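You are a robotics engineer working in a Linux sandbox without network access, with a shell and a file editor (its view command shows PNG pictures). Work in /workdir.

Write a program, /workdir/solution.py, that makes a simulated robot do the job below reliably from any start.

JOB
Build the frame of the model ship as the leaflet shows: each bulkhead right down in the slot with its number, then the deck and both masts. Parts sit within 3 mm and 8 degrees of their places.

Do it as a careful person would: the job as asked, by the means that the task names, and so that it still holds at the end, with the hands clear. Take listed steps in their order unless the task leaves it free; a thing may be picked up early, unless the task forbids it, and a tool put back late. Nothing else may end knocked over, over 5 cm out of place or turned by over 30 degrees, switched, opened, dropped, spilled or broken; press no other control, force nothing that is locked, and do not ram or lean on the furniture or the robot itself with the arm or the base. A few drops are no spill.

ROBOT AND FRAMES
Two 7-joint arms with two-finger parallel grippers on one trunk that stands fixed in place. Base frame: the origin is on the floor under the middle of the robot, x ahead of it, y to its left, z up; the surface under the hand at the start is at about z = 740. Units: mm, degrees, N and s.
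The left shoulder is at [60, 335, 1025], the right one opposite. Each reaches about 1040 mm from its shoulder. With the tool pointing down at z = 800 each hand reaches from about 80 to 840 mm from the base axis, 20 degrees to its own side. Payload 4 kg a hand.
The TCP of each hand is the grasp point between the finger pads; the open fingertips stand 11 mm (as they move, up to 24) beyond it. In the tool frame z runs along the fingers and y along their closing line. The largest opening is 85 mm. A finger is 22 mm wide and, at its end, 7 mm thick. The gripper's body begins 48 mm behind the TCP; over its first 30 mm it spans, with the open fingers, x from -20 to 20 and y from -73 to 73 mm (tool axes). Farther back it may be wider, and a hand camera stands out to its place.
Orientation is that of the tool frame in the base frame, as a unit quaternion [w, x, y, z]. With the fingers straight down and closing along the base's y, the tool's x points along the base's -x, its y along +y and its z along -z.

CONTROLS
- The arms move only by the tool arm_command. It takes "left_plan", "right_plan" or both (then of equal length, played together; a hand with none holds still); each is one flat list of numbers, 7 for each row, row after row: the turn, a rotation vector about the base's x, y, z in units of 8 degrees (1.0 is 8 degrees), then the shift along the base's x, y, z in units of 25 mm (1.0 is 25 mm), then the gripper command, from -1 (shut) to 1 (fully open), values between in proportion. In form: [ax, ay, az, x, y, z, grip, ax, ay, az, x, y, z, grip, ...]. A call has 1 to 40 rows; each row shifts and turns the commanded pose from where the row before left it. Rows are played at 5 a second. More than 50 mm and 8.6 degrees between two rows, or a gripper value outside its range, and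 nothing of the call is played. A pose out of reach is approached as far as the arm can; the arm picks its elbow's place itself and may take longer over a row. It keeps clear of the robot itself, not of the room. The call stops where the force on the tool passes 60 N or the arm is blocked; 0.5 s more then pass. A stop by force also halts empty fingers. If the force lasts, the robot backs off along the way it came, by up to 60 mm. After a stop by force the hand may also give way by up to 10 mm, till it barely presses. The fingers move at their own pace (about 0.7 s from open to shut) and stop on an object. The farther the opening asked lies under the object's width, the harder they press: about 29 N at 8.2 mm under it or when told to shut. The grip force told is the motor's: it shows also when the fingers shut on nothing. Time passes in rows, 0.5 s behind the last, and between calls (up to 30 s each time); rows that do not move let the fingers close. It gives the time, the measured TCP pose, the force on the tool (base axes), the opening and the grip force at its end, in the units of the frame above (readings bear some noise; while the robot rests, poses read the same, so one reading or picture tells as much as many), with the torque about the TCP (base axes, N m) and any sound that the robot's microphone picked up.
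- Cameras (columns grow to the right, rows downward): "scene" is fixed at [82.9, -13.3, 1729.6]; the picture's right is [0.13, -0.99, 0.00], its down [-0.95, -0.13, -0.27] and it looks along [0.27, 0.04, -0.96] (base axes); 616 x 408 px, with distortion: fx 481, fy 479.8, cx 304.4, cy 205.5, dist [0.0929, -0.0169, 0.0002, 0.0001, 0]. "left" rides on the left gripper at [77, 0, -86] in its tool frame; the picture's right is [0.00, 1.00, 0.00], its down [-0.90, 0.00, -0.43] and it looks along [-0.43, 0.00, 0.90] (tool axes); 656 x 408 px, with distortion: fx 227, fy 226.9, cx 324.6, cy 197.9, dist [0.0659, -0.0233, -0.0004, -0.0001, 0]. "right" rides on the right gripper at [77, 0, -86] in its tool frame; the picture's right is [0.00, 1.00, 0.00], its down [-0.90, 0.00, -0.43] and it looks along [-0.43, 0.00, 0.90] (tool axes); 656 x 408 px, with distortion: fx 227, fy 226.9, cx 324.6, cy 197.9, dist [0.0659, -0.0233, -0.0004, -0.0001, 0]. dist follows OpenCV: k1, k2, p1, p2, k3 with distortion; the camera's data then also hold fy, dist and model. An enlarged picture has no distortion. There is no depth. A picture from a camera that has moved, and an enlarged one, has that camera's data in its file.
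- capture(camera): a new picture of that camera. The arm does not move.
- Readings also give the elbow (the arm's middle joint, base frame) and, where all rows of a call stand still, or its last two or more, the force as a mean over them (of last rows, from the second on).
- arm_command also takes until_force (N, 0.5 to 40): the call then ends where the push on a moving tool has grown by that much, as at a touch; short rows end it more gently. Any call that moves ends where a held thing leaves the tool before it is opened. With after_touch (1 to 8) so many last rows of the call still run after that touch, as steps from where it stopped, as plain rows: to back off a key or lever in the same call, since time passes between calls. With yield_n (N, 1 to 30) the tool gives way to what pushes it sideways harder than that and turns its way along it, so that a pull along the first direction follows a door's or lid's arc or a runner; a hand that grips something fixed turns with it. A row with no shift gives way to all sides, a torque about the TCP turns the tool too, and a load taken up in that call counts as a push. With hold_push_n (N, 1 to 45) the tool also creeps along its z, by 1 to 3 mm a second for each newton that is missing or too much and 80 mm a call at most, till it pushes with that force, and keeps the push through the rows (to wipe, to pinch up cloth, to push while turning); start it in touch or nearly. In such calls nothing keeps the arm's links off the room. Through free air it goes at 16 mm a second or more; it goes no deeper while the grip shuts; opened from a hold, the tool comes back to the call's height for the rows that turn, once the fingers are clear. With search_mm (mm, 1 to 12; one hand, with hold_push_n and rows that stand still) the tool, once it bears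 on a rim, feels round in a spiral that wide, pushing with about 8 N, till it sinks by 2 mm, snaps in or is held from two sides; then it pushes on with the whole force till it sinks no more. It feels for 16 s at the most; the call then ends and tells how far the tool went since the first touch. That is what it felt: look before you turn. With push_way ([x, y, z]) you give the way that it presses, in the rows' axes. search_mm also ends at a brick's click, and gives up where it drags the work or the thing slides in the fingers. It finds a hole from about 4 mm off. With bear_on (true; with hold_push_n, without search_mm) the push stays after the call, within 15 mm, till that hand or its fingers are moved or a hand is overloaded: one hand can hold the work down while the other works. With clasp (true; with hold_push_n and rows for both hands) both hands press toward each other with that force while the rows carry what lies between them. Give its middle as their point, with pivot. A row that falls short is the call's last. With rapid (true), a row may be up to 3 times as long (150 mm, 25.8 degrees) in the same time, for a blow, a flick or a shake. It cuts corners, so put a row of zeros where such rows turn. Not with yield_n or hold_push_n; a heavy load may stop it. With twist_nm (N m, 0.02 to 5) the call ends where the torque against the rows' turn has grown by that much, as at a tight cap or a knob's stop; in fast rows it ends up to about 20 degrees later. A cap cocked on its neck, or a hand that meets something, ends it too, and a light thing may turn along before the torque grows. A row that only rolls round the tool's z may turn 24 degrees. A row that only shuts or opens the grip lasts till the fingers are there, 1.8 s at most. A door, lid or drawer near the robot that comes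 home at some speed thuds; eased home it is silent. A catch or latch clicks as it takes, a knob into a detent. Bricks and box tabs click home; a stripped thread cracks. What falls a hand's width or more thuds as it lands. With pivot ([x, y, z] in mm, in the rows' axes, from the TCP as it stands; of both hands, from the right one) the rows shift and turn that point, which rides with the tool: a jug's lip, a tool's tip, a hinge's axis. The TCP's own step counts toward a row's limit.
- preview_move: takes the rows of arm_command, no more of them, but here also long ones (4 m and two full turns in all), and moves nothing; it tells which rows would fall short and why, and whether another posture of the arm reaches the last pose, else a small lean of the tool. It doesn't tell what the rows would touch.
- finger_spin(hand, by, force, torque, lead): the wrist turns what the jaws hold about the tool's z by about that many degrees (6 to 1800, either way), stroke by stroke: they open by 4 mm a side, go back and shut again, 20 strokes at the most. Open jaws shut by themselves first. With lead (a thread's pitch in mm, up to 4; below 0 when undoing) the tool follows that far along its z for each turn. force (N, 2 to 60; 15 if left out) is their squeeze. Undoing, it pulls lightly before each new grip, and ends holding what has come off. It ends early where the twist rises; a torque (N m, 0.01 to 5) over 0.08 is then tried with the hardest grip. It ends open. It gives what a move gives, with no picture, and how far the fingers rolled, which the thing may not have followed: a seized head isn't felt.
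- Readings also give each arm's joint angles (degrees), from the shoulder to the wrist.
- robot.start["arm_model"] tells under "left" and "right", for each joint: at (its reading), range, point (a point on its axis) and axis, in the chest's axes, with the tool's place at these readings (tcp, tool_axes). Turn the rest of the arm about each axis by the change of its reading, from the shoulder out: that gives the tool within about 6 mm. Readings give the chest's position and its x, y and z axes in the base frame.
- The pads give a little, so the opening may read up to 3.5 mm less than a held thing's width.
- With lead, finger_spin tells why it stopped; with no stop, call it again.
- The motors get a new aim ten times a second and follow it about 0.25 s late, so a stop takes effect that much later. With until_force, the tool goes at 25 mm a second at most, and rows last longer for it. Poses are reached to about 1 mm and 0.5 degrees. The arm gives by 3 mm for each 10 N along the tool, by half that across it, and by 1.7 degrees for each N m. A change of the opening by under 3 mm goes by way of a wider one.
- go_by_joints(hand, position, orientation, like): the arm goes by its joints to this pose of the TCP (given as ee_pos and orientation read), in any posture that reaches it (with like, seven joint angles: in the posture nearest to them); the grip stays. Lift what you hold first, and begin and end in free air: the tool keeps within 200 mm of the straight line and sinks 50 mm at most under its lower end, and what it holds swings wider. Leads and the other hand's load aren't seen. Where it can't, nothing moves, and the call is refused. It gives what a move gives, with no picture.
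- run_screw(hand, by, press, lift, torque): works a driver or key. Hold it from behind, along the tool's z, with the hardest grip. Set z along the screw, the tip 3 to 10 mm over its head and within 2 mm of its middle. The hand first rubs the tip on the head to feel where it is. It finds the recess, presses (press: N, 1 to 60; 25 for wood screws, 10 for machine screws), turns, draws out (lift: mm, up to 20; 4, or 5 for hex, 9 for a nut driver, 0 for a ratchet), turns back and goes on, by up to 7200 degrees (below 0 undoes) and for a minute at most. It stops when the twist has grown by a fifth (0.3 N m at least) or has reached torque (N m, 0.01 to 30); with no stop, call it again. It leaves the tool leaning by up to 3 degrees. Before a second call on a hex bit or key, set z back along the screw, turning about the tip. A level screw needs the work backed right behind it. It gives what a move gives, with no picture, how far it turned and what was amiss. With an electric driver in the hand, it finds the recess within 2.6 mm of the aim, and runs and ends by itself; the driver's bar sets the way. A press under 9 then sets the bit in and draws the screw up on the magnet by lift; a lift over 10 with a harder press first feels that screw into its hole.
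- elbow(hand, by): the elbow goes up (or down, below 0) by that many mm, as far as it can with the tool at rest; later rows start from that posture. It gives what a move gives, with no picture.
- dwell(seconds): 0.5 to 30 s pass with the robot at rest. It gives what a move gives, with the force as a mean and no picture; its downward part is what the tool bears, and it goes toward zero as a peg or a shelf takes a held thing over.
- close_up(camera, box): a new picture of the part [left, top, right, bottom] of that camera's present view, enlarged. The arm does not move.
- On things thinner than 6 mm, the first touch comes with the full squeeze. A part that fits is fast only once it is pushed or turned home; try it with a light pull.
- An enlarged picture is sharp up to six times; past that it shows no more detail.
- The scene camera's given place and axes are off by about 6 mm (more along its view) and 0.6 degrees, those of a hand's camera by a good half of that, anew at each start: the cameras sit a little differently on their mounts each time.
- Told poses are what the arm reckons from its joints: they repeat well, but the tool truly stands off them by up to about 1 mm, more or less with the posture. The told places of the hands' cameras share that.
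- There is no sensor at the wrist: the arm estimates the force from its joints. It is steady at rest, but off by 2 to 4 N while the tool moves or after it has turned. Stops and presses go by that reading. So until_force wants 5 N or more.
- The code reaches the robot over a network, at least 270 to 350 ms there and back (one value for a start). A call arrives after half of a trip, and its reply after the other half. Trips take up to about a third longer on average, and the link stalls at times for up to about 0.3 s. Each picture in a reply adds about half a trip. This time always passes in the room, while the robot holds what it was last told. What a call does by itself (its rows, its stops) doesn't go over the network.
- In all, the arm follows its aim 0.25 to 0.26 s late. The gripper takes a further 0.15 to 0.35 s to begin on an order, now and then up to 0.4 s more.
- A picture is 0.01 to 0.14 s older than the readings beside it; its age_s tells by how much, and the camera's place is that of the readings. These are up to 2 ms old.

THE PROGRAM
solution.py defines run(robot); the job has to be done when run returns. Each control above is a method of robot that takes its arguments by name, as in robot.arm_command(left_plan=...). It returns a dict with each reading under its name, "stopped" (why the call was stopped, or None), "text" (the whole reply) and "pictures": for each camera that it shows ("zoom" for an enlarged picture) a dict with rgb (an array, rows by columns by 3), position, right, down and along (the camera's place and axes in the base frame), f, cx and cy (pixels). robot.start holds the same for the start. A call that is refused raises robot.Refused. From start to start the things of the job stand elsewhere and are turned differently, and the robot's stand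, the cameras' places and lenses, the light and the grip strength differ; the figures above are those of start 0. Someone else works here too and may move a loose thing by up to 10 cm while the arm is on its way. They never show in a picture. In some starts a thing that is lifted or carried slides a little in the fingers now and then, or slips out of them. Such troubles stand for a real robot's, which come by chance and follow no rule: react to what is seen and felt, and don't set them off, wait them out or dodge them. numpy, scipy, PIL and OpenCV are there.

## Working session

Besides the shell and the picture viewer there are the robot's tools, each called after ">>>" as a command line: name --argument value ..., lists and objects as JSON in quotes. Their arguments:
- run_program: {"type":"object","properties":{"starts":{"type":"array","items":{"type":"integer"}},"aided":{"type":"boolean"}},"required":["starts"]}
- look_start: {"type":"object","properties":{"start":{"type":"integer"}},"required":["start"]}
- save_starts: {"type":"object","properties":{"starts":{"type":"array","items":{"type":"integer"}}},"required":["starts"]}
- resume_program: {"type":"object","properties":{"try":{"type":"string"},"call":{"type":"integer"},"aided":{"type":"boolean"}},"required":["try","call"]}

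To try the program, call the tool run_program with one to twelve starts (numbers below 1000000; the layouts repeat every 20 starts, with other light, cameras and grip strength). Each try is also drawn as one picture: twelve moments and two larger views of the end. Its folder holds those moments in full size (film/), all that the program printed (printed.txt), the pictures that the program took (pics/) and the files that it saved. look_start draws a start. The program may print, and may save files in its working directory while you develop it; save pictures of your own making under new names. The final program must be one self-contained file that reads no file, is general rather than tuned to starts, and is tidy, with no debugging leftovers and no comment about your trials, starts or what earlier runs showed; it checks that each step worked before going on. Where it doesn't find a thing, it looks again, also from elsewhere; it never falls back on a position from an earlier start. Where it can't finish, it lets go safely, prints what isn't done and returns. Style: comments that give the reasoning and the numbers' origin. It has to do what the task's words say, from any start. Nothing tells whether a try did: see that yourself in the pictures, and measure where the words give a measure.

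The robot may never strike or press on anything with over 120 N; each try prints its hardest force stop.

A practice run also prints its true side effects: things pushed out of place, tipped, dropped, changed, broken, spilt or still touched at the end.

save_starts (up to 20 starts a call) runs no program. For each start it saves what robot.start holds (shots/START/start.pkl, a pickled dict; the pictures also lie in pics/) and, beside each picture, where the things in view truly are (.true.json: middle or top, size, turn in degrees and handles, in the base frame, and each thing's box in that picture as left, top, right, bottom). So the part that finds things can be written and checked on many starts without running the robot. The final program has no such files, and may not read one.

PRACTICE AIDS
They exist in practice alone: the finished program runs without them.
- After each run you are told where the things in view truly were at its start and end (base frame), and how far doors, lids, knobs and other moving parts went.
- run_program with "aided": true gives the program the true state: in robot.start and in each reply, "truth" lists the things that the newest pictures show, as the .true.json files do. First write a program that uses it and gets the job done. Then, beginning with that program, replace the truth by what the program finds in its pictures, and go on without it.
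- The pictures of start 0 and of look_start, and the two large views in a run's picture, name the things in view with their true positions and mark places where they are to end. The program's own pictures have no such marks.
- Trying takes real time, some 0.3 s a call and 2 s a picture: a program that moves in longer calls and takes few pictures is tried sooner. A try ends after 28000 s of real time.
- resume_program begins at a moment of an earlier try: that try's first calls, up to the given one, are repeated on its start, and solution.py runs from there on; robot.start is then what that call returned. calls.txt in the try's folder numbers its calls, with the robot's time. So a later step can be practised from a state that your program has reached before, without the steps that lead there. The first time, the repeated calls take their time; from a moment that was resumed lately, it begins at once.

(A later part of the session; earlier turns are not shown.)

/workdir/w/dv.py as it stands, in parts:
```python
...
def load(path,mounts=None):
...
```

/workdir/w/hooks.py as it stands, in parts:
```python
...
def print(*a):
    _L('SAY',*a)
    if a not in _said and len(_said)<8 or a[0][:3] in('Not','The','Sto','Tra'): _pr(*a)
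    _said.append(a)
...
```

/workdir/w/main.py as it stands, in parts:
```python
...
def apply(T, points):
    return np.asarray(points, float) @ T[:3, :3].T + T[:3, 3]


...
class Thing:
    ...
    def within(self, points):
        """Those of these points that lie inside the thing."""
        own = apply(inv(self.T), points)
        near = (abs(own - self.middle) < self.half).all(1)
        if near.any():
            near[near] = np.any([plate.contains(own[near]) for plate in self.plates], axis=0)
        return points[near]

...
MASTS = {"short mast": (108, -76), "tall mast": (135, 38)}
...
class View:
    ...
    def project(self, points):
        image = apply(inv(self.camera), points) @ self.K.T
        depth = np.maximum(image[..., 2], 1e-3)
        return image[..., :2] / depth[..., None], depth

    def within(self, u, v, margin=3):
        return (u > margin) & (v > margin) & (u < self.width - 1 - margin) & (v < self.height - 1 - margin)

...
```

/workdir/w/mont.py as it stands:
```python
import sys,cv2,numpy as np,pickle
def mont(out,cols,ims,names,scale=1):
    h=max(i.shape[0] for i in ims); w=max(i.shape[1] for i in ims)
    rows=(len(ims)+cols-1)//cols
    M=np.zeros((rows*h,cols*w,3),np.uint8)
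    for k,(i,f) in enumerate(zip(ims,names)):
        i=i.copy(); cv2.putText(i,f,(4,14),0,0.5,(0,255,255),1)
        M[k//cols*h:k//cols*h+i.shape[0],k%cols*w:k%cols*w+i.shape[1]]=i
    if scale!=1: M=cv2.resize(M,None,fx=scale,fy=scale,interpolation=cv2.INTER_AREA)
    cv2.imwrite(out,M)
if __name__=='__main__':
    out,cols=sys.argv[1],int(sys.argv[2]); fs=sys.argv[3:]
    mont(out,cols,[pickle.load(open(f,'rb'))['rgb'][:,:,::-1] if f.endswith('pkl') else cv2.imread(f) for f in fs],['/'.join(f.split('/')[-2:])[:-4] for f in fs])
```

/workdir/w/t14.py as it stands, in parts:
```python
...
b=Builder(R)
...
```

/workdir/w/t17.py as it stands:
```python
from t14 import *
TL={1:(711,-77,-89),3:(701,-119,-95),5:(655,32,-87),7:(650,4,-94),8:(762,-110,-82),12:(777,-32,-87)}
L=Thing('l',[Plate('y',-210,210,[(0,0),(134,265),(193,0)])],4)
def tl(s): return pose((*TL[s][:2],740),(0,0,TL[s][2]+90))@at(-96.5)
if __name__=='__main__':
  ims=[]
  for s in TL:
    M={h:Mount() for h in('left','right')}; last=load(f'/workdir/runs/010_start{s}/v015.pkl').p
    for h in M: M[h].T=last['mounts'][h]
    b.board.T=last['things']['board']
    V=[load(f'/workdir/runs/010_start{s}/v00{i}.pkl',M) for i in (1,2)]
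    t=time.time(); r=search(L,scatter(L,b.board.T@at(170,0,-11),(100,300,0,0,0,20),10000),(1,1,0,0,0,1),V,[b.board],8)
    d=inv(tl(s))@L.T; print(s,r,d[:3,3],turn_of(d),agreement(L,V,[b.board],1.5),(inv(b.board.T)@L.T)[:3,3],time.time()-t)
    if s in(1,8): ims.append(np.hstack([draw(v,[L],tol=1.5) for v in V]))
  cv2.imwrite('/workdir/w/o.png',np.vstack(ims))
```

```bash
cd /workdir; for d in runs/014_start{0,1,2}; do echo $d; grep -E "SAY|PICK|FAIL|END|DROP|== (hunt|hand_over|nudge|put_down|find_board)" $d/log.txt | grep -v slipped| cut -c1-170 | awk '{k=$2" "$3" "$4" "$5; c[k]++; if(c[k]<=4) print}'; done
```

```text
runs/014_start0
0.0 == find_board
236.9 DROP bulkhead 5 row 5 of 19 [  -4.1 -262.8  184.5]
239.8 == hunt bulkhead 5
253.8 PICK bulkhead 5 True [57, 58, 59, 60] at [  -6.2 -295.    40.4] agr 0.81 ny 0.0 TRUE d=[-0.3 -0.5 -0.9] tilt 61 yaw 0.0
341.2 DROP bulkhead 6 row 12 of 19 [-16.3  37.8 179.5]
344.8 == hunt bulkhead 6
358.6 PICK bulkhead 6 True [73, 74, 75, 76] at [-65.   39.7  13.7] agr 0.76 ny 0.93 TRUE d=[-0.3 -0.6 -0.1] tilt 68 yaw 0.0
407.3 == hand_over left
533.5 DROP bulkhead 8 row 15 of 19 [  16.7 -132.5  178.2]
536.4 == hunt bulkhead 8
549.0 PICK bulkhead 8 True [101, 102, 103, 104] at [ -77.1 -127.9   16.9] agr 0.69 ny 0.0 TRUE d=[ 0.5 -0.2 -0.8] tilt 69 yaw 86.0
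613.8 == hand_over left
715.0 DROP deck row 10 of 11 [  0.4 -16.7 178.9]
718.0 == hunt deck
730.2 PICK deck True [127, 128, 129, 130] at [ 0.7 -7.9 87.2] agr 0.68 ny -0.0 TRUE d=[ 0.4  0.2 -0.9] tilt 0 yaw -90.0
796.6 DROP short mast row 0 of 14 [-178.  -214.9  148.4]
799.4 == hunt short mast
813.0 PICK short mast False [139, 140, 141, 142] at [-269.8 -186.8   11.7] agr 0.33 ny -0.51 TRUE d=[-92.5  27.2 -43. ] tilt 0 yaw -91.0
862.9 PICK short mast False [143, 144, 145, 146] at [-271.9 -184.6   10.8] agr 0.49 ny -0.99 TRUE d=[-94.6  29.3 -43.8] tilt 0 yaw -91.0
910.9 PICK short mast False [147, 148, 149, 150] at [-163.7  -79.4    7.4] agr 0.5 ny -0.57 TRUE d=[ 13.4 134.6 -47.2] tilt 0 yaw -91.0
958.0 PICK short mast False [151, 152, 153, 154] at [-273.1 -341.2    7.1] agr 0.38 ny 0.8 TRUE d=[ -95.8 -127.3  -47.5] tilt 0 yaw -91.0
1494.2 PICK short mast True [195, 196, 197, 198] at [ -0.6 281.3   1.8] agr 0.7 ny -0.14 TRUE d=[176.3 495.4 -52.8] tilt 0 yaw -91.0
1532.0 LOC short mast [199, 200] FAIL agr [0.13, 0.19] brd 0.93 off [-55.6 356.4 -47.9  -6.2  89.7  -6.3] misfit 370.7 B [442.5   0.1 750.2   0. ] TRUE d=[176.3 495.4 -52
1548.4 SAY short mast: it was not found
1596.4 DROP tall mast row 5 of 15 [-152.4  189.   286.4]
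1599.4 == hunt tall mast
1612.7 PICK tall mast True [207, 208, 209, 210] at [-177.   214.    67.1] agr 0.82 ny 0.0 TRUE d=[-0.  -0.2 -1.2] tilt 0 yaw -96.0
1691.0 == hunt short mast
2466.5 SAY short mast: it was not found
2507.6 == hunt short mast
3281.6 SAY short mast: it was not found
3324.6 SAY Stopped: the next step has to wait for what is missing
3337.3 SAY Not done: short mast
3337.3 END cpu 2049 views 360
runs/014_start1
0.0 == find_board
152.9 DROP bulkhead 3 row 0 of 18 [-110.2 -286.7   86.5]
155.7 == hunt bulkhead 3
170.2 PICK bulkhead 3 True [37, 38, 39, 40] at [-110.  -268.1   41.9] agr 0.75 ny 0.0 TRUE d=[-0.8 -0.3 -0.1] tilt 0 yaw 0.0
370.1 DROP bulkhead 7 row 10 of 19 [ 29.4  78.6 178.3]
373.0 == hunt bulkhead 7
386.1 PICK bulkhead 7 True [83, 84, 85, 86] at [ 52.6 223.7   2.6] agr 0.78 ny 1.0 TRUE d=[ 0.1  0.1 -0.6] tilt 90 yaw -177.0
424.4 == nudge bulkhead 7 
469.5 == hunt bulkhead 7
487.5 PICK bulkhead 7 True [89, 90, 91, 92] at [ 52.3 223.1   3. ] agr 0.83 ny 1.0 TRUE d=[-0.9 -0.2  0. ] tilt 90 yaw 175.0
533.5 == hand_over left
701.3 DROP short mast row 10 of 14 [  0.3 -76.1 258.7]
704.3 == hunt short mast
718.0 PICK short mast False [135, 136, 137, 138] at [-27.8 -21.2  89. ] agr 0.63 ny 0.71 TRUE d=[ 5.8 86.9 33.7] tilt 18 yaw -76.0
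764.5 PICK short mast False [139, 140, 141, 142] at [-25.2 -44.   82.2] agr 0.61 ny -0.07 TRUE d=[ 8.5 64.1 26.9] tilt 18 yaw -76.0
823.3 PICK short mast False [143, 144, 145, 146] at [18.1 64.5 81.3] agr 0.37 ny -0.6 TRUE d=[ 51.5 172.8  25.8] tilt 18 yaw -76.0
879.7 PICK short mast True [147, 148, 149, 150] at [-162.9  -78.5    5.2] agr 0.79 ny 0.18 TRUE d=[-129.4   29.2  -49.7] tilt 18 yaw -76.0
917.3 LOC short mast [151, 152] FAIL agr [0.18, 0.29] brd 0.95 off [-108.7   -4.9  -45.1   -8.   -89.5    8.5] misfit 191.0 B [490.7   1.3 750.7  -0.1] TRUE d=[-129.4   2
933.9 PICK short mast False [153, 154, 155, 156] at [  8.8 -97.6  79.2] agr 0.43 ny 0.27 TRUE d=[42.7 12.7 23.9] tilt 18 yaw -76.0
1482.5 SAY short mast: it was not found
1529.7 DROP tall mast row 3 of 15 [-178.8  214.4  251.9]
1532.4 == hunt tall mast
1545.1 PICK tall mast True [203, 204, 205, 206] at [-179.8  215.9   66.6] agr 0.85 ny -0.04 TRUE d=[-0.5  0.1 -1.1] tilt 3 yaw -88.0
1625.9 == hunt short mast
1799.3 PICK short mast True [233, 234, 235, 236] at [ -34.9 -110.    55.1] agr 0.77 ny -0.29 TRUE d=[-0.8 -0.5 -0.1] tilt 17 yaw -75.0
1889.7 SAY The ship's frame is built.
1889.7 END cpu 982 views 250
runs/014_start2
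0.0 == find_board
148.9 DROP bulkhead 3 row 4 of 19 [-110.3 -286.4  180.3]
151.6 == hunt bulkhead 3
166.2 PICK bulkhead 3 True [37, 38, 39, 40] at [-109.3 -271.6   54.7] agr 0.86 ny 0.02 TRUE d=[ 0.5 -0.1  0.3] tilt 8 yaw 0.0
453.3 DROP deck row 7 of 11 [-35.6 -14.5 176.8]
456.1 == hunt deck
468.1 PICK deck True [107, 108, 109, 110] at [-101.6   -2.1   16. ] agr 0.3 ny 0.0 TRUE d=[-0.   1.1 -0.4] tilt 9 yaw -90.0
563.3 DROP short mast row 3 of 14 [-178.  -214.   224.8]
566.0 == hunt short mast
578.8 PICK short mast True [127, 128, 129, 130] at [-177.3 -214.4   53.9] agr 0.8 ny 0.0 TRUE d=[ 0.5  0.3 -0.1] tilt 0 yaw -91.0
659.0 DROP tall mast row 1 of 15 [-178.   214.4  184.6]
661.8 == hunt tall mast
675.2 PICK tall mast False [143, 144, 145, 146] at [-270.   165.7    9.9] agr 0.58 ny 0.82 TRUE d=[-92.1 -48.1 -57.2] tilt 0 yaw -88.0
723.6 PICK tall mast False [147, 148, 149, 150] at [-271.8  261.4    8.1] agr 0.41 ny -0.54 TRUE d=[-94.   47.7 -58.8] tilt 0 yaw -88.0
771.2 PICK tall mast False [151, 152, 153, 154] at [-178.6   78.3    5.9] agr 0.45 ny -0.53 TRUE d=[  -0.6 -135.3  -61.5] tilt 0 yaw -88.0
817.9 PICK tall mast False [155, 156, 157, 158] at [-272.3  338.9    4.4] agr 0.4 ny 0.36 TRUE d=[-94.6 125.2 -62.5] tilt 0 yaw -88.0
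1129.9 PICK tall mast True [179, 180, 181, 182] at [-23.6  56.1  86.8] agr 0.48 ny 0.63 TRUE d=[ 154.7 -157.4   19. ] tilt 0 yaw -88.0
1177.6 SAY tall mast: the fingers did not get hold of it
1194.9 SAY tall mast: the fingers did not get hold of it
1214.7 SAY tall mast: the fingers did not get hold of it
1233.9 SAY tall mast: the fingers did not get hold of it
1269.2 SAY tall mast: too many setbacks
1301.0 == nudge tall mast 
1301.0 SAY tall mast: there is no room for the fingers around it
1347.3 == nudge tall mast 
1347.3 SAY tall mast: there is no room for the fingers around it
1386.2 SAY Stopped: the next step has to wait for what is missing
1396.8 SAY Not done: tall mast
1396.8 END cpu 640 views 210
```

```bash
cd /workdir; for d in runs/014_start{3,7,8}; do echo $d; grep -E "SAY|PICK|FAIL|END|DROP|== (hunt|hand_over|nudge|put_down|find_board)" $d/log.txt | grep -v slipped| cut -c1-170 | awk '{k=$2" "$3" "$4" "$5; c[k]++; if(c[k]<=5) print}'; done; cat w/mv.py w/dv.py w/t16.py
```

```text
runs/014_start3
0.0 == find_board
80.3 DROP bulkhead 1 row 14 of 18 [ 16.9 132.5 175.1]
82.9 == hunt bulkhead 1
94.8 PICK bulkhead 1 True [17, 18, 19, 20] at [-74.1  85.1   3.9] agr 0.78 ny 1.0 TRUE d=[-0.2 -0.1  1.8] tilt 90 yaw -105.0
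142.3 == hand_over left
418.5 DROP bulkhead 8 row 4 of 19 [ -58.1 -284.9  178.4]
421.1 == hunt bulkhead 8
433.9 PICK bulkhead 8 True [95, 96, 97, 98] at [ -58.9 -301.6   18.8] agr 0.77 ny 0.0 TRUE d=[ 0.  -0.5  0. ] tilt 80 yaw -1.0
584.3 DROP short mast row 4 of 14 [-178.4 -214.6  258.7]
586.9 == hunt short mast
599.1 PICK short mast True [129, 130, 131, 132] at [-178.3 -214.2   54.1] agr 0.78 ny 0.0 TRUE d=[-0.3 -0.2  0.6] tilt 0 yaw -73.0
692.4 DROP tall mast row 10 of 15 [-25.4  62.2 285.5]
695.2 == hunt tall mast
707.5 PICK tall mast True [145, 146, 147, 148] at [-52.6  77.9  55.1] agr 0.8 ny -0.2 TRUE d=[ 0.2 -0.2 -0.4] tilt 37 yaw 5.0
808.2 SAY The ship's frame is built.
808.2 END cpu 192 views 162
runs/014_start7
0.0 == find_board
383.0 DROP bulkhead 8 row 11 of 19 [  -9.5 -189.9  178.5]
385.9 == hunt bulkhead 8
398.6 PICK bulkhead 8 True [95, 96, 97, 98] at [  -3.3 -214.2    3.4] agr 0.75 ny 1.0 TRUE d=[-0.5  1.2  1. ] tilt 90 yaw -179.0
443.8 == hand_over right
525.6 DROP deck row 7 of 11 [-35.  -15.  176.5]
528.6 == hunt deck
540.9 PICK deck False [117, 118, 119, 120] at [-74.5 -15.4  38.3] agr 0.48 ny 0.07 TRUE d=[ 0.1  0.6 -1.5] tilt 57 yaw -83.0
587.5 PICK deck False [121, 122, 123, 124] at [-61.9 -18.9  27.6] agr 0.44 ny 0.06 TRUE d=[ 12.7  -2.9 -12.2] tilt 57 yaw -83.0
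646.7 PICK deck False [125, 126, 127, 128] at [161.5 -31.5   3.8] agr 0.65 ny -0.04 TRUE d=[236.1 -15.2 -35.9] tilt 57 yaw -83.0
695.4 PICK deck True [129, 130, 131, 132] at [-62.9 -13.5  32. ] agr 0.85 ny 0.07 TRUE d=[11.6  2.5 -7.9] tilt 57 yaw -83.0
733.3 == nudge deck 
733.3 SAY deck: there is no room for the fingers around it
784.9 == nudge deck 
830.8 == hunt deck
848.9 PICK deck True [141, 142, 143, 144] at [-78.8 -15.6   8.6] agr 0.86 ny 0.0 TRUE d=[  3.    0.3 -14.3] tilt 10 yaw -88.0
887.4 == nudge deck 
887.4 SAY deck: there is no room for the fingers around it
940.4 == nudge deck 
940.4 SAY deck: there is no room for the fingers around it
985.9 SAY Stopped: the next step has to wait for what is missing
996.9 SAY Not done: deck, short mast, tall mast
996.9 END cpu 473 views 156
runs/014_start8
0.0 == find_board
359.0 DROP bulkhead 8 row 6 of 19 [ -45.2 -257.6  178.2]
361.6 == hunt bulkhead 8
374.6 PICK bulkhead 8 True [87, 88, 89, 90] at [ -79.1 -215.2    2.7] agr 0.73 ny 1.0 TRUE d=[ 0.  -0.8  0.5] tilt 90 yaw -149.0
421.2 == hand_over right
514.5 DROP deck row 6 of 11 [-69.8 -14.5 174.9]
517.6 == hunt deck
529.5 PICK deck True [113, 114, 115, 116] at [-139.1   -3.9   16.8] agr 0.83 ny 0.0 TRUE d=[ 0.   0.6 -0.3] tilt 0 yaw -89.0
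624.4 DROP short mast row 11 of 14 [  0.8 -76.  254.6]
627.2 == hunt short mast
640.9 PICK short mast False [133, 134, 135, 136] at [-26.6  -2.8  88.1] agr 0.5 ny 0.94 TRUE d=[-110.7  -63.9   86.6] tilt 94 yaw 71.0
686.9 PICK short mast True [137, 138, 139, 140] at [-28.7   6.3  87. ] agr 0.55 ny 0.54 TRUE d=[-112.8  -54.8   85.5] tilt 94 yaw 71.0
735.5 == nudge short mast 
735.5 SAY short mast: there is no room for the fingers around it
820.3 == nudge short mast 
820.3 SAY short mast: there is no room for the fingers around it
867.2 == nudge short mast 
867.2 SAY short mast: there is no room for the fingers around it
907.9 SAY Stopped: the next step has to wait for what is missing
919.3 SAY Not done: short mast
919.3 END cpu 355 views 168
# mv.py RUNDIR cols scale ids... : montage of saved views
import sys,pickle,cv2,numpy as np
d,cols,sc=sys.argv[1],int(sys.argv[2]),float(sys.argv[3]); ims=[]
for i in sys.argv[4:]:
    p=pickle.load(open(f'/workdir/runs/{d}/v{int(i):03d}.pkl','rb')); im=cv2.imdecode(p['rgb'],1)[:,:,::-1]
    im=cv2.resize(im,(int(656*sc),int(408*sc)),interpolation=cv2.INTER_AREA); cv2.putText(im,i,(2,14),0,.5,(0,255,255),1); ims.append(im)
while len(ims)%cols: ims.append(ims[0]*0)
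cv2.imwrite('/workdir/w/o.png',np.vstack([np.hstack(ims[i:i+cols]) for i in range(0,len(ims),cols)]))
import sys,glob,pickle,time,numpy as np,cv2
sys.path.insert(0,'/workdir/w')
from mont import mont
src=''.join(open(f).read() for f in sorted(glob.glob('/workdir/w/src/[1-9]*.py')))
open('/workdir/w/main.py','w').write(src.rstrip()+'\n')
from main import *
import main
np.set_printoptions(precision=2,suppress=True,linewidth=160)
STARTS=[1,3,5,7,8,9,10,12,16,20]
def toolT(st,h):
    q=st[h+'_orientation']; T=np.eye(4); T[:3,:3]=Rotation.from_quat([q[1],q[2],q[3],q[0]]).as_matrix(); T[:3,3]=st[h+'_ee_pos']; return T
def load(path,mounts=None):
    p=pickle.load(open(path,'rb')); hands=[]
    if p['rgb'].ndim<3: p['rgb']=cv2.imdecode(p['rgb'],1)
    if mounts is None:
        mounts={h:Mount() for h in('left','right','scene')}
        for h,T in p['mounts'].items(): mounts[h].T=T
    for h in('left','right'):
        hands.append(gripper(toolT(p['state'],h),p['state'][h+'_grip_width']))
    v=View(p,mounts[p['cam']],hands); v.p=p; v.name=path.split('/')[-1][:-4]; return v
def draw(v,things,others=(),scale=1,tol=0.5,hands=False):
    im=cv2.resize(v.rgb[:,:,::-1].copy(),None,fx=scale,fy=scale,interpolation=cv2.INTER_CUBIC)
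    for t in list(things)+(list(v.hands) if hands else []):
        o=Outline(t,v,list(things)+list(others),1.5)
        s=o.support(0,tol).max(1) if len(o.weight) else []
        for u,k in zip(o.pixels,s):
            c=(0,255,0) if k>.25 else (0,0,255)
            cv2.circle(im,tuple(int(x) for x in((u+.5)*scale-.5)*16),14,c,-1,cv2.LINE_AA,4)
    return im
def truth(v,name,w=None):
    l=[t for t in v.p['truth'] if t['name']==name and (w is None or w in t['size'][1:2])]
    return l[0] if l else None
def mounts(s):
    cal=pickle.load(open('/workdir/w/cal.pkl','rb')); M={h:Mount() for h in('left','right','scene')}
    for h in M: M[h].T=cal[s][1][h]
    return M,cal[s][0]
from t17 import *
cv2.setNumThreads(1)
F=[f for f in sorted(glob.glob('/workdir/runs/010_start*/hunt*.pkl')) if not('start7' in f and int(f[-7:-4])>80 and '121' not in f)]
def case2(f):
    H,V,p=case(f); b.leaflet.T=tl(int(f.split('start')[1].split('/')[0])); return H,V,p
if __name__=='__main__':
  part=int(sys.argv[1])
  for f in F[part::2]:
    H,V,p=case2(f); t=time.time()
    ok=b.pick_out(p,H['spot'],V)
    d=norm(p.centre-H['truth']['centre'])
    R=[(round(r),round(float(a),2),round(norm(apply(T,p.middle)-H['truth']['centre']))) for r,a,T in sorted(b.found,key=lambda x:-x[0])]
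    print(f[-14:-4],p.name[-1],'OK ' if d<3 else 'BAD',R[0],'next',[r for r in R if r[2]>25][:1],'maxagr false',max(r[1] for r in R if r[2]>25),round(time.time()-t),flush=True)
```

```bash
cd /workdir/w; python3 mv.py 014_start0 2 1 139 140 141 142; cp o.png o1.png; python3 mv.py 014_start1 2 1 135 136 137 138; cp o.png o2.png; python3 mv.py 014_start8 2 1 133 134 135 136; cp o.png o3.png; python3 mv.py 014_start7 3 0.7 117 118 119 120 141 142 143 144 146; cp o.png o4.png
```

```text
(no output)
```

View /workdir/w/o1.png

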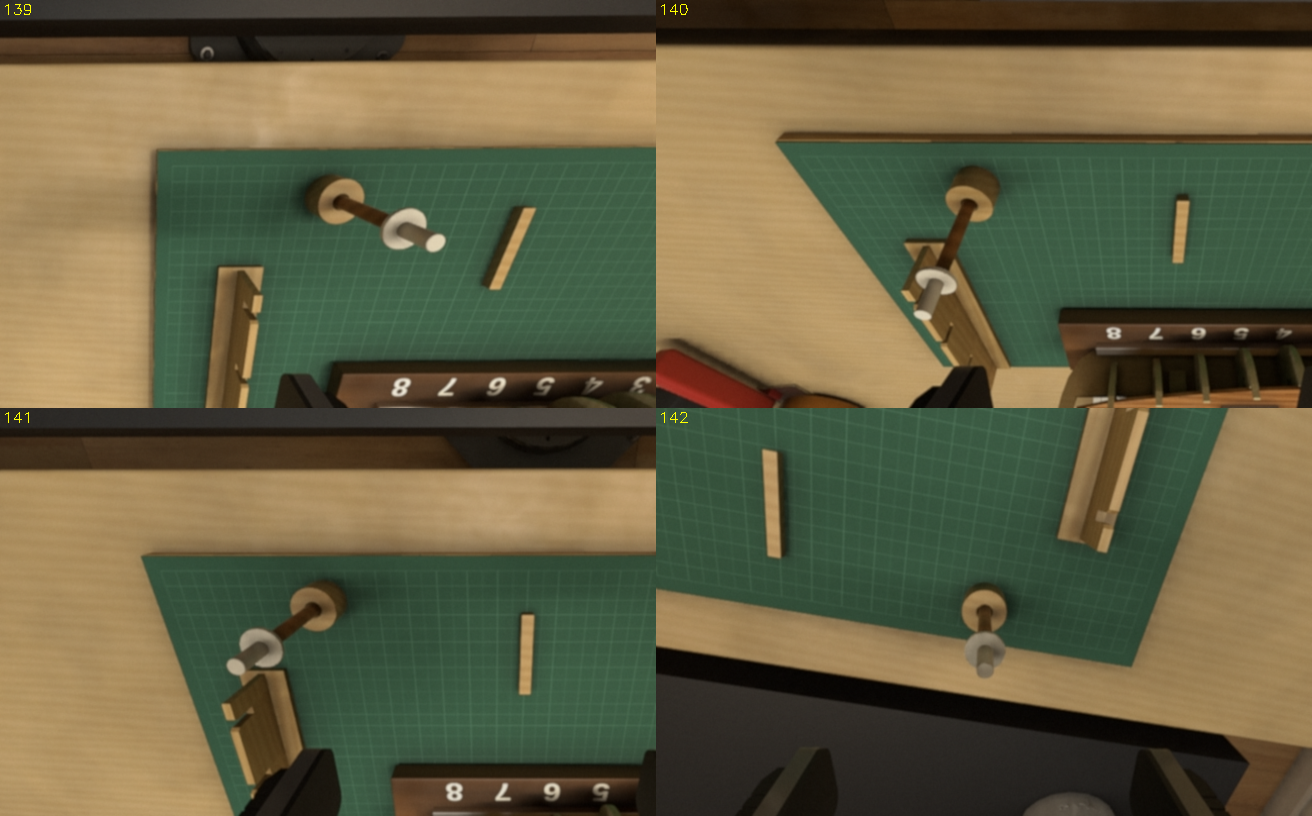

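View /workdir/w/o2.png

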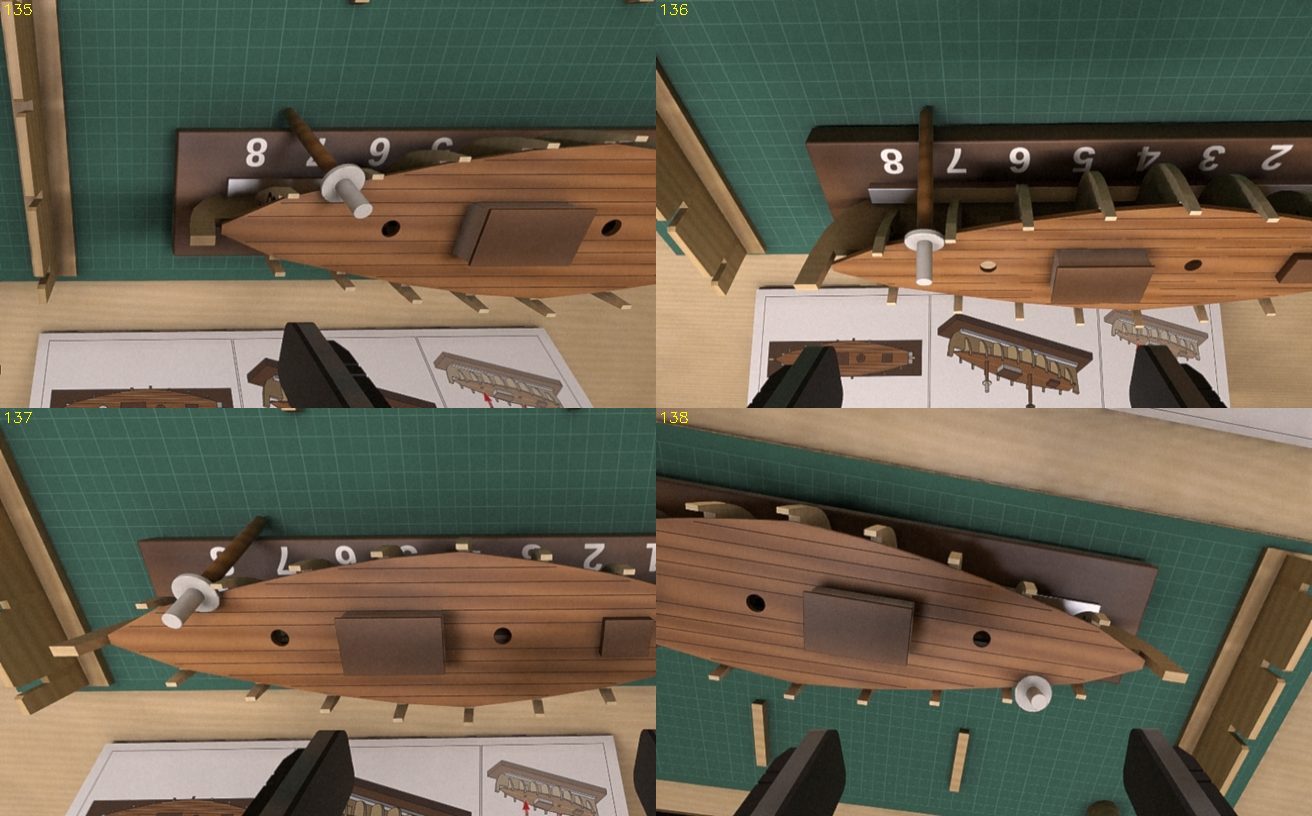

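View /workdir/w/o3.png

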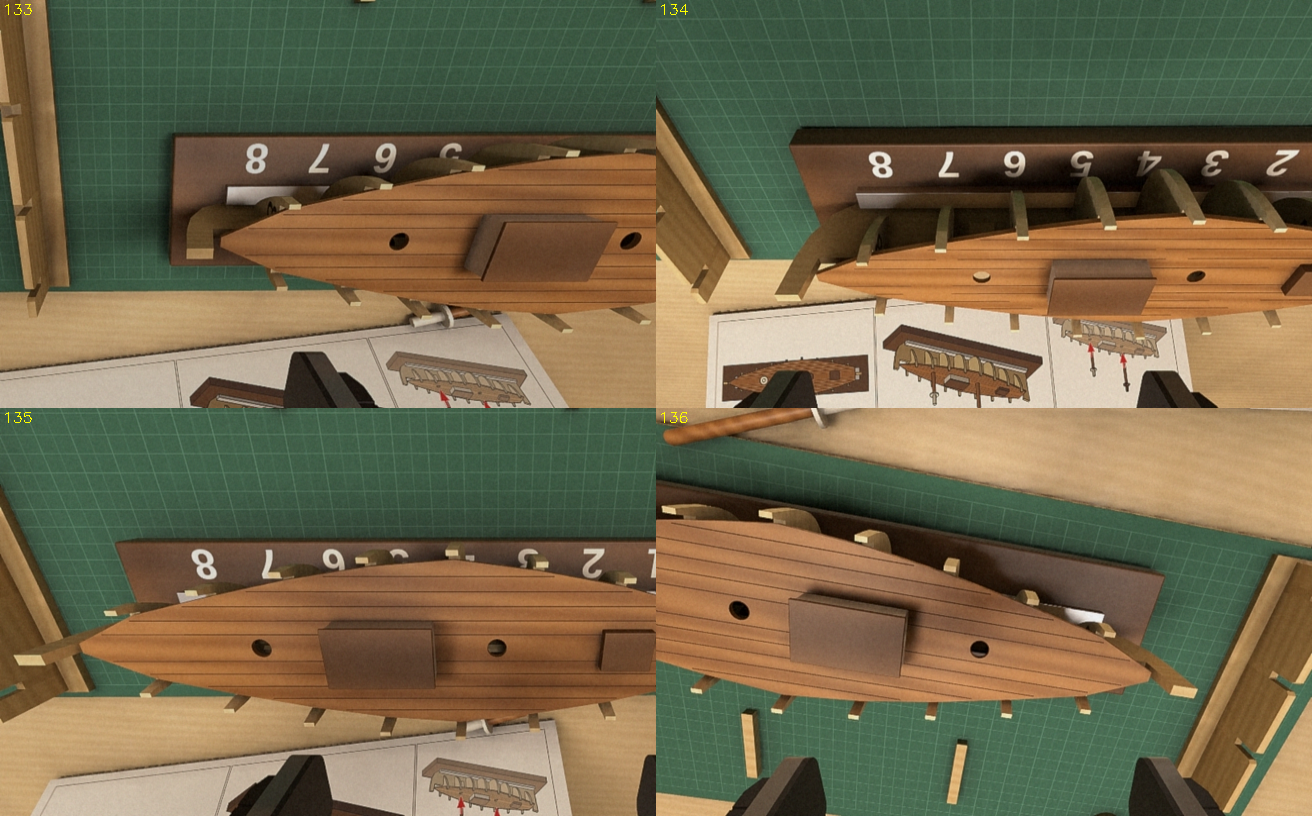

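View /workdir/w/o4.png

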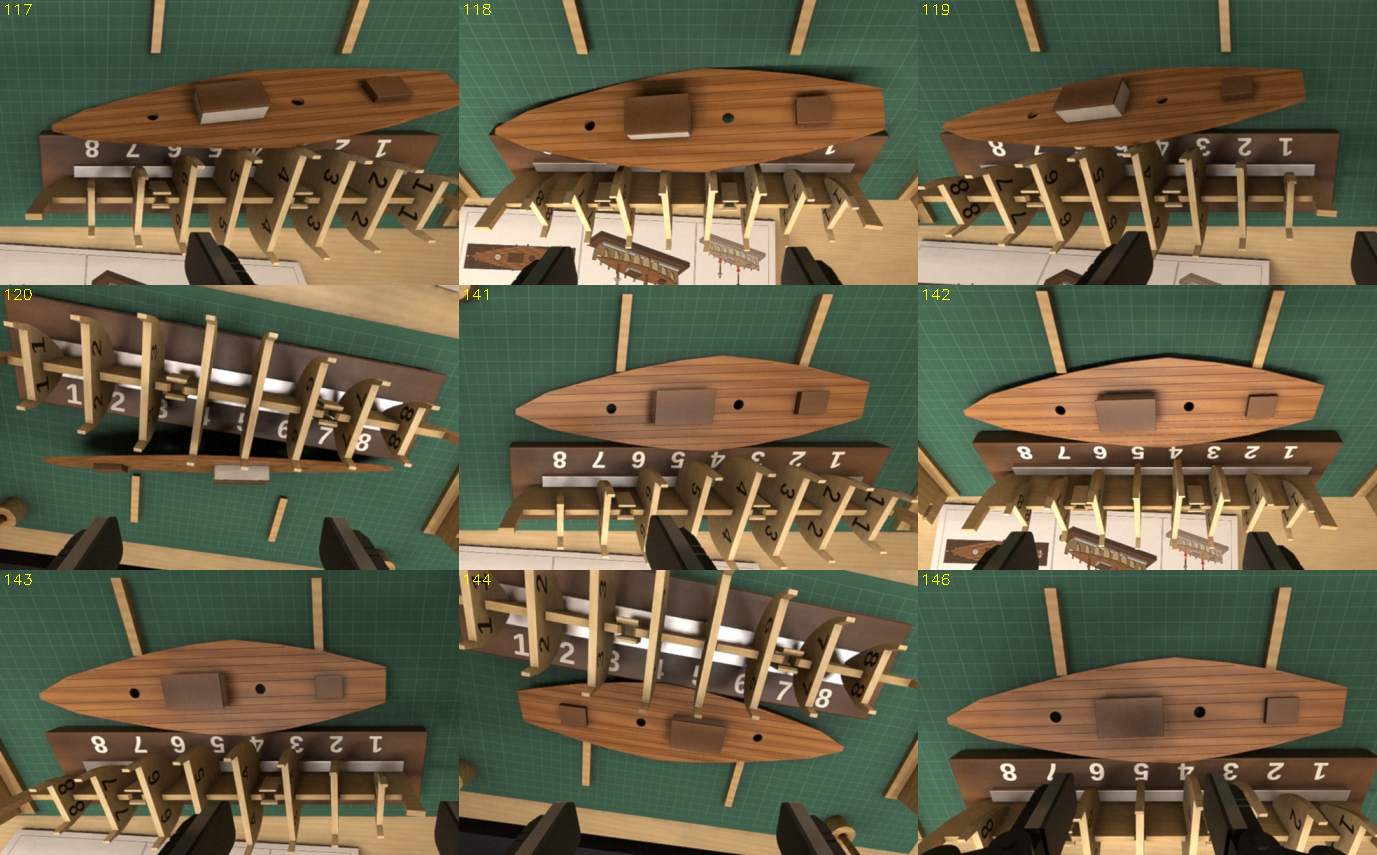

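```bash
cd /workdir; awk '$1>690' runs/014_start7/log.txt | cut -c1-230 | grep -v "  mv" | head -40; awk '$1>780 && $1<835' runs/014_start7/log.txt | cut -c1-230; cat w/t17.py w/t14.py | head -80
```

```text
695.4 PICK deck True [129, 130, 131, 132] at [-62.9 -13.5  32. ] agr 0.85 ny 0.07 TRUE d=[11.6  2.5 -7.9] tilt 57 yaw -83.0
695.4 == inspect deck
733.3 LOC deck [133, 134] OK agr [0.8, 0.84] brd 0.76 off [-70.   -5.7 -41.9  -5.1 123.7   7.7] misfit 83.7 B [441.7  99.6 750.3   0.4] TRUE d=[11.8  2.3 -9. ] tilt 57 yaw -83.0
733.3 == take deck
733.3 == nudge deck 
733.3 SAY deck: there is no room for the fingers around it
733.3 == review 
777.8 == install deck 
777.8 == inspect deck
784.9 LOC deck [139, 140] OK agr [0.8, 0.83] brd 0.77 off [-70.   -5.7 -41.8  -5.1 123.7   7.7] misfit 83.7 B [441.6  99.5 750.3   0.4] TRUE d=[11.7  2.1 -9. ] tilt 57 yaw -83.0
784.9 == take deck
784.9 == nudge deck 
830.8 == hunt deck
848.9 PICK deck True [141, 142, 143, 144] at [-78.8 -15.6   8.6] agr 0.86 ny 0.0 TRUE d=[  3.    0.3 -14.3] tilt 10 yaw -88.0
848.9 == inspect deck
887.4 LOC deck [145, 146] OK agr [0.96, 0.96] brd 0.76 off [-81.   -9.7 -60.9  -2.4 169.5  -0.1] misfit 111.9 B [441.4  99.7 750.3   0.4] TRUE d=[  2.3  -0.  -14.5] tilt 10 yaw -88.0
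887.4 == take deck
887.4 == nudge deck 
887.4 SAY deck: there is no room for the fingers around it
887.4 == review 
933.1 == install deck 
933.1 == inspect deck
940.4 LOC deck [151, 152] OK agr [0.96, 0.95] brd 0.76 off [-81.   -9.8 -60.9  -2.5 169.4  -0.1] misfit 111.9 B [441.5  99.7 750.3   0.4] TRUE d=[  2.4  -0.  -14.5] tilt 10 yaw -88.0
940.4 == take deck
940.4 == nudge deck 
940.4 SAY deck: there is no room for the fingers around it
940.4 == review 
985.9 SAY Stopped: the next step has to wait for what is missing
996.9 SAY Not done: deck, short mast, tall mast
996.9 END cpu 473 views 156
781.6   mv l [-18.9 389.6 229.1] hd 20 z [   0    0 -100] ok [ 0.9 -1.2 -0.1] 0.4 F [-2.6, -1.0, -1.5] w 85.2 [-47  18 -30 100  10  64 173]  
782.9   mv r [-62.4 -95.6 156. ] hd 0 z [   0    0 -100] ok [-0.5  0.   0.3] 0.6 F [0.7, 0.6, 0.2] w 60.0 [ 18  37 -46  94  30  62 108]  
784.9   mv r [-61.8 -10.7 134.1] hd 0 z [   0    0 -100] ok [ 0.3  0.4 -0.1] 0.3 F [0.1, 1.1, 0.6] w 60.0 [ 29  46 -43  82  32  65 103]  
784.9 LOC deck [139, 140] OK agr [0.8, 0.83] brd 0.77 off [-70.   -5.7 -41.8  -5.1 123.7   7.7] misfit 83.7 B [441.6  99.5 750.3   0.4] TRUE d=[11.7  2.1 -9. ] tilt 57 yaw -83.0
784.9 == take deck
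784.9 == nudge deck 
824.1   mv r [-53.3  96.8 126.3] hd 259 z [ -5  19 -98] ok [-1.5  1.5 -0.1] 0.2 F [1.3, 0.0, -0.9] w 0.0 [  62   46   16   72  -24   59 -118]  
826.8   mv r [-55.3 104.5  87.1] hd 259 z [ -5  19 -98] ok [-1.5  1.1 -0.4] 0.2 F [1.4, -0.4, -0.3] w 0.0 [  62   49   15   73  -26   54 -117] UF 
828.9   mv r [-85.1 100.3  87.2] hd 259 z [ -5  19 -98] ok [-1.2  0.8 -0.7] 0.2 F [2.0, 1.3, 1.0] w 0.0 [  65   46   15   78  -26   51 -118] UF 
830.8   mv r [-80.9  91.2 135.9] hd 259 z [ -5  19 -98] ok [ 0.5  0.4 -0.3] 0.1 F [-1.2, 0.9, -1.3] w 0.0 [  64   42   16   77  -24   57 -120]  
830.8 == hunt deck
from t14 import *
TL={1:(711,-77,-89),3:(701,-119,-95),5:(655,32,-87),7:(650,4,-94),8:(762,-110,-82),12:(777,-32,-87)}
L=Thing('l',[Plate('y',-210,210,[(0,0),(134,265),(193,0)])],4)
def tl(s): return pose((*TL[s][:2],740),(0,0,TL[s][2]+90))@at(-96.5)
if __name__=='__main__':
  ims=[]
  for s in TL:
    M={h:Mount() for h in('left','right')}; last=load(f'/workdir/runs/010_start{s}/v015.pkl').p
    for h in M: M[h].T=last['mounts'][h]
    b.board.T=last['things']['board']
    V=[load(f'/workdir/runs/010_start{s}/v00{i}.pkl',M) for i in (1,2)]
    t=time.time(); r=search(L,scatter(L,b.board.T@at(170,0,-11),(100,300,0,0,0,20),10000),(1,1,0,0,0,1),V,[b.board],8)
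    d=inv(tl(s))@L.T; print(s,r,d[:3,3],turn_of(d),agreement(L,V,[b.board],1.5),(inv(b.board.T)@L.T)[:3,3],time.time()-t)
    if s in(1,8): ims.append(np.hstack([draw(v,[L],tol=1.5) for v in V]))
  cv2.imwrite('/workdir/w/o.png',np.vstack(ims))
from dv import *
class R: start=pickle.load(open('/workdir/shots/1/start.pkl','rb'))
b=Builder(R)
def case(f):
    H=pickle.load(open(f,'rb')); d=f.rsplit('/',1)[0]
    V=[load(f'{d}/v{i:03d}.pkl') for i in H['ids']]
    for t in (b.board,*b.pieces): t.T=V[0].p['things'].get(t.name)
    p=[q for q in b.pieces if q.name==H['name']][0]
    return H,V,p
if __name__=='__main__':
    ims=[]
    for f in sorted(glob.glob(f'/workdir/runs/{sys.argv[1]}_start*/hunt*.pkl')):
        H,V,p=case(f); p.T=H['T']; v=V[0]
        im=cv2.resize(v.rgb[:,:,::-1].copy(),None,fx=1,fy=1)
        u=v.project(p.centre[None])[0][0]
        im=cv2.getRectSubPix(im,(250,230),tuple(map(float,u)))
        cv2.putText(im,f.split('start')[1].replace('/hunt',':')[:-4]+' '+p.name[-1],(2,12),0,.45,(0,255,255),1); ims.append(im)
    while len(ims)%6: ims.append(ims[0]*0)
    cv2.imwrite('/workdir/w/o.png',np.vstack([np.hstack(ims[i:i+6]) for i in range(0,len(ims),6)]))
```

```bash
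cd /workdir/w; export OMP_NUM_THREADS=1; cat > t21.py <<'E'
from t14 import *
import re
for d in sorted(glob.glob('/workdir/runs/01[34]_start*')):
    out=[];tab=[]
    for l in open(d+'/log.txt'):
        m=re.match(r'\S+ LOC (\w+ mast) \[(.*?)\] OK',l)
        if not m: continue
        ids=eval('['+m.group(2)+']')
        for i in ids:
            v=load(f'{d}/v{i:03d}.pkl'); p=[q for q in b.masts if q.name==m.group(1)][0]
            p.T=v.p['things'].get(p.name)
            if p.T is None or min(v.p['state']['left_grip_width'],v.p['state']['right_grip_width'])<9: continue
            L=MASTS[p.name][0]; u,_=v.project(apply(p.T,[(0,0,L-21)]))
            if not v.within(*u.T)[0]: continue
            lv=cv2.GaussianBlur(np.float32(v.rgb),(0,0),1)+25
            c=lv[int(u[0,1]),int(u[0,0])]; out.append((c.max()/c.min(),c.min()))
    for i in (1,2):
        v=load(f'{d}/v{i:03d}.pkl'); B=load(f'{d}/v020.pkl').p['things']['board']
        lv=cv2.GaussianBlur(np.float32(v.rgb),(0,0),1)+25
        u,_=v.project(apply(B,[(-230,y,-11) for y in range(-300,301,30)]+[(88,y,-11) for y in range(-300,301,30)]));u=u[v.within(*u.T)].astype(int)
        c=lv[u[:,1],u[:,0]]; tab.append(np.percentile(c.max(1)/c.min(1),[30,50]))
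    o=np.array(out[:14]); print(d[-12:],'pin ratio',np.percentile(o[:,0],[0,50,90,100]),'min',np.percentile(o[:,1],[0,50]),'table',np.ravel(tab))
E
python3 t21.py
```

```text
013_start101 pin ratio [1.28 1.36 1.8  1.81] min [31.04 78.77] table [1.54 1.55 1.56 1.58]
013_start102 pin ratio [1.1  1.22 1.61 1.61] min [36.51 88.6 ] table [1.34 1.34 1.31 1.32]
013_start103 pin ratio [1.11 1.2  1.72 1.72] min [30.79 77.32] table [1.43 1.44 1.31 1.33]
013_start104 pin ratio [1.22 1.39 1.8  1.84] min [32.82 78.33] table [1.42 1.43 1.43 1.47]
013_start105 pin ratio [1.24 1.35 1.79 1.87] min [31.01 73.2 ] table [1.54 1.56 1.54 1.56]
013_start106 pin ratio [1.25 1.37 1.84 1.87] min [35.36 87.95] table [1.55 1.57 1.51 1.53]
013_start107 pin ratio [1.17 1.26 1.81 1.87] min [34.27 83.65] table [1.5  1.5  1.4  1.42]
013_start108 pin ratio [1.12 1.26 1.77 1.9 ] min [31.74 93.2 ] table [1.46 1.47 1.32 1.35]
s/014_start0 pin ratio [1.42 1.93 2.02 2.04] min [34.16 36.9 ] table [1.63 1.63 1.62 1.66]
s/014_start1 pin ratio [1.13 1.41 1.64 1.65] min [33.83 58.14] table [1.33 1.34 1.42 1.44]
s/014_start2 pin ratio [1.22 1.69 1.96 2.05] min [34.05 92.52] table [1.52 1.53 1.45 1.47]
s/014_start3 pin ratio [1.16 1.35 1.85 1.9 ] min [38.31 84.09] table [1.34 1.35 1.47 1.49]Traceback (most recent call last):
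  File "/workdir/w/t21.py", line 22, in <module>
    o=np.array(out[:14]); print(d[-12:],'pin ratio',np.percentile(o[:,0],[0,50,90,100]),'min',np.percentile(o[:,1],[0,50]),'table',np.ravel(tab))
                                                                  ~^^^^^
IndexError: too many indices for array: array is 1-dimensional, but 2 were indexed
```

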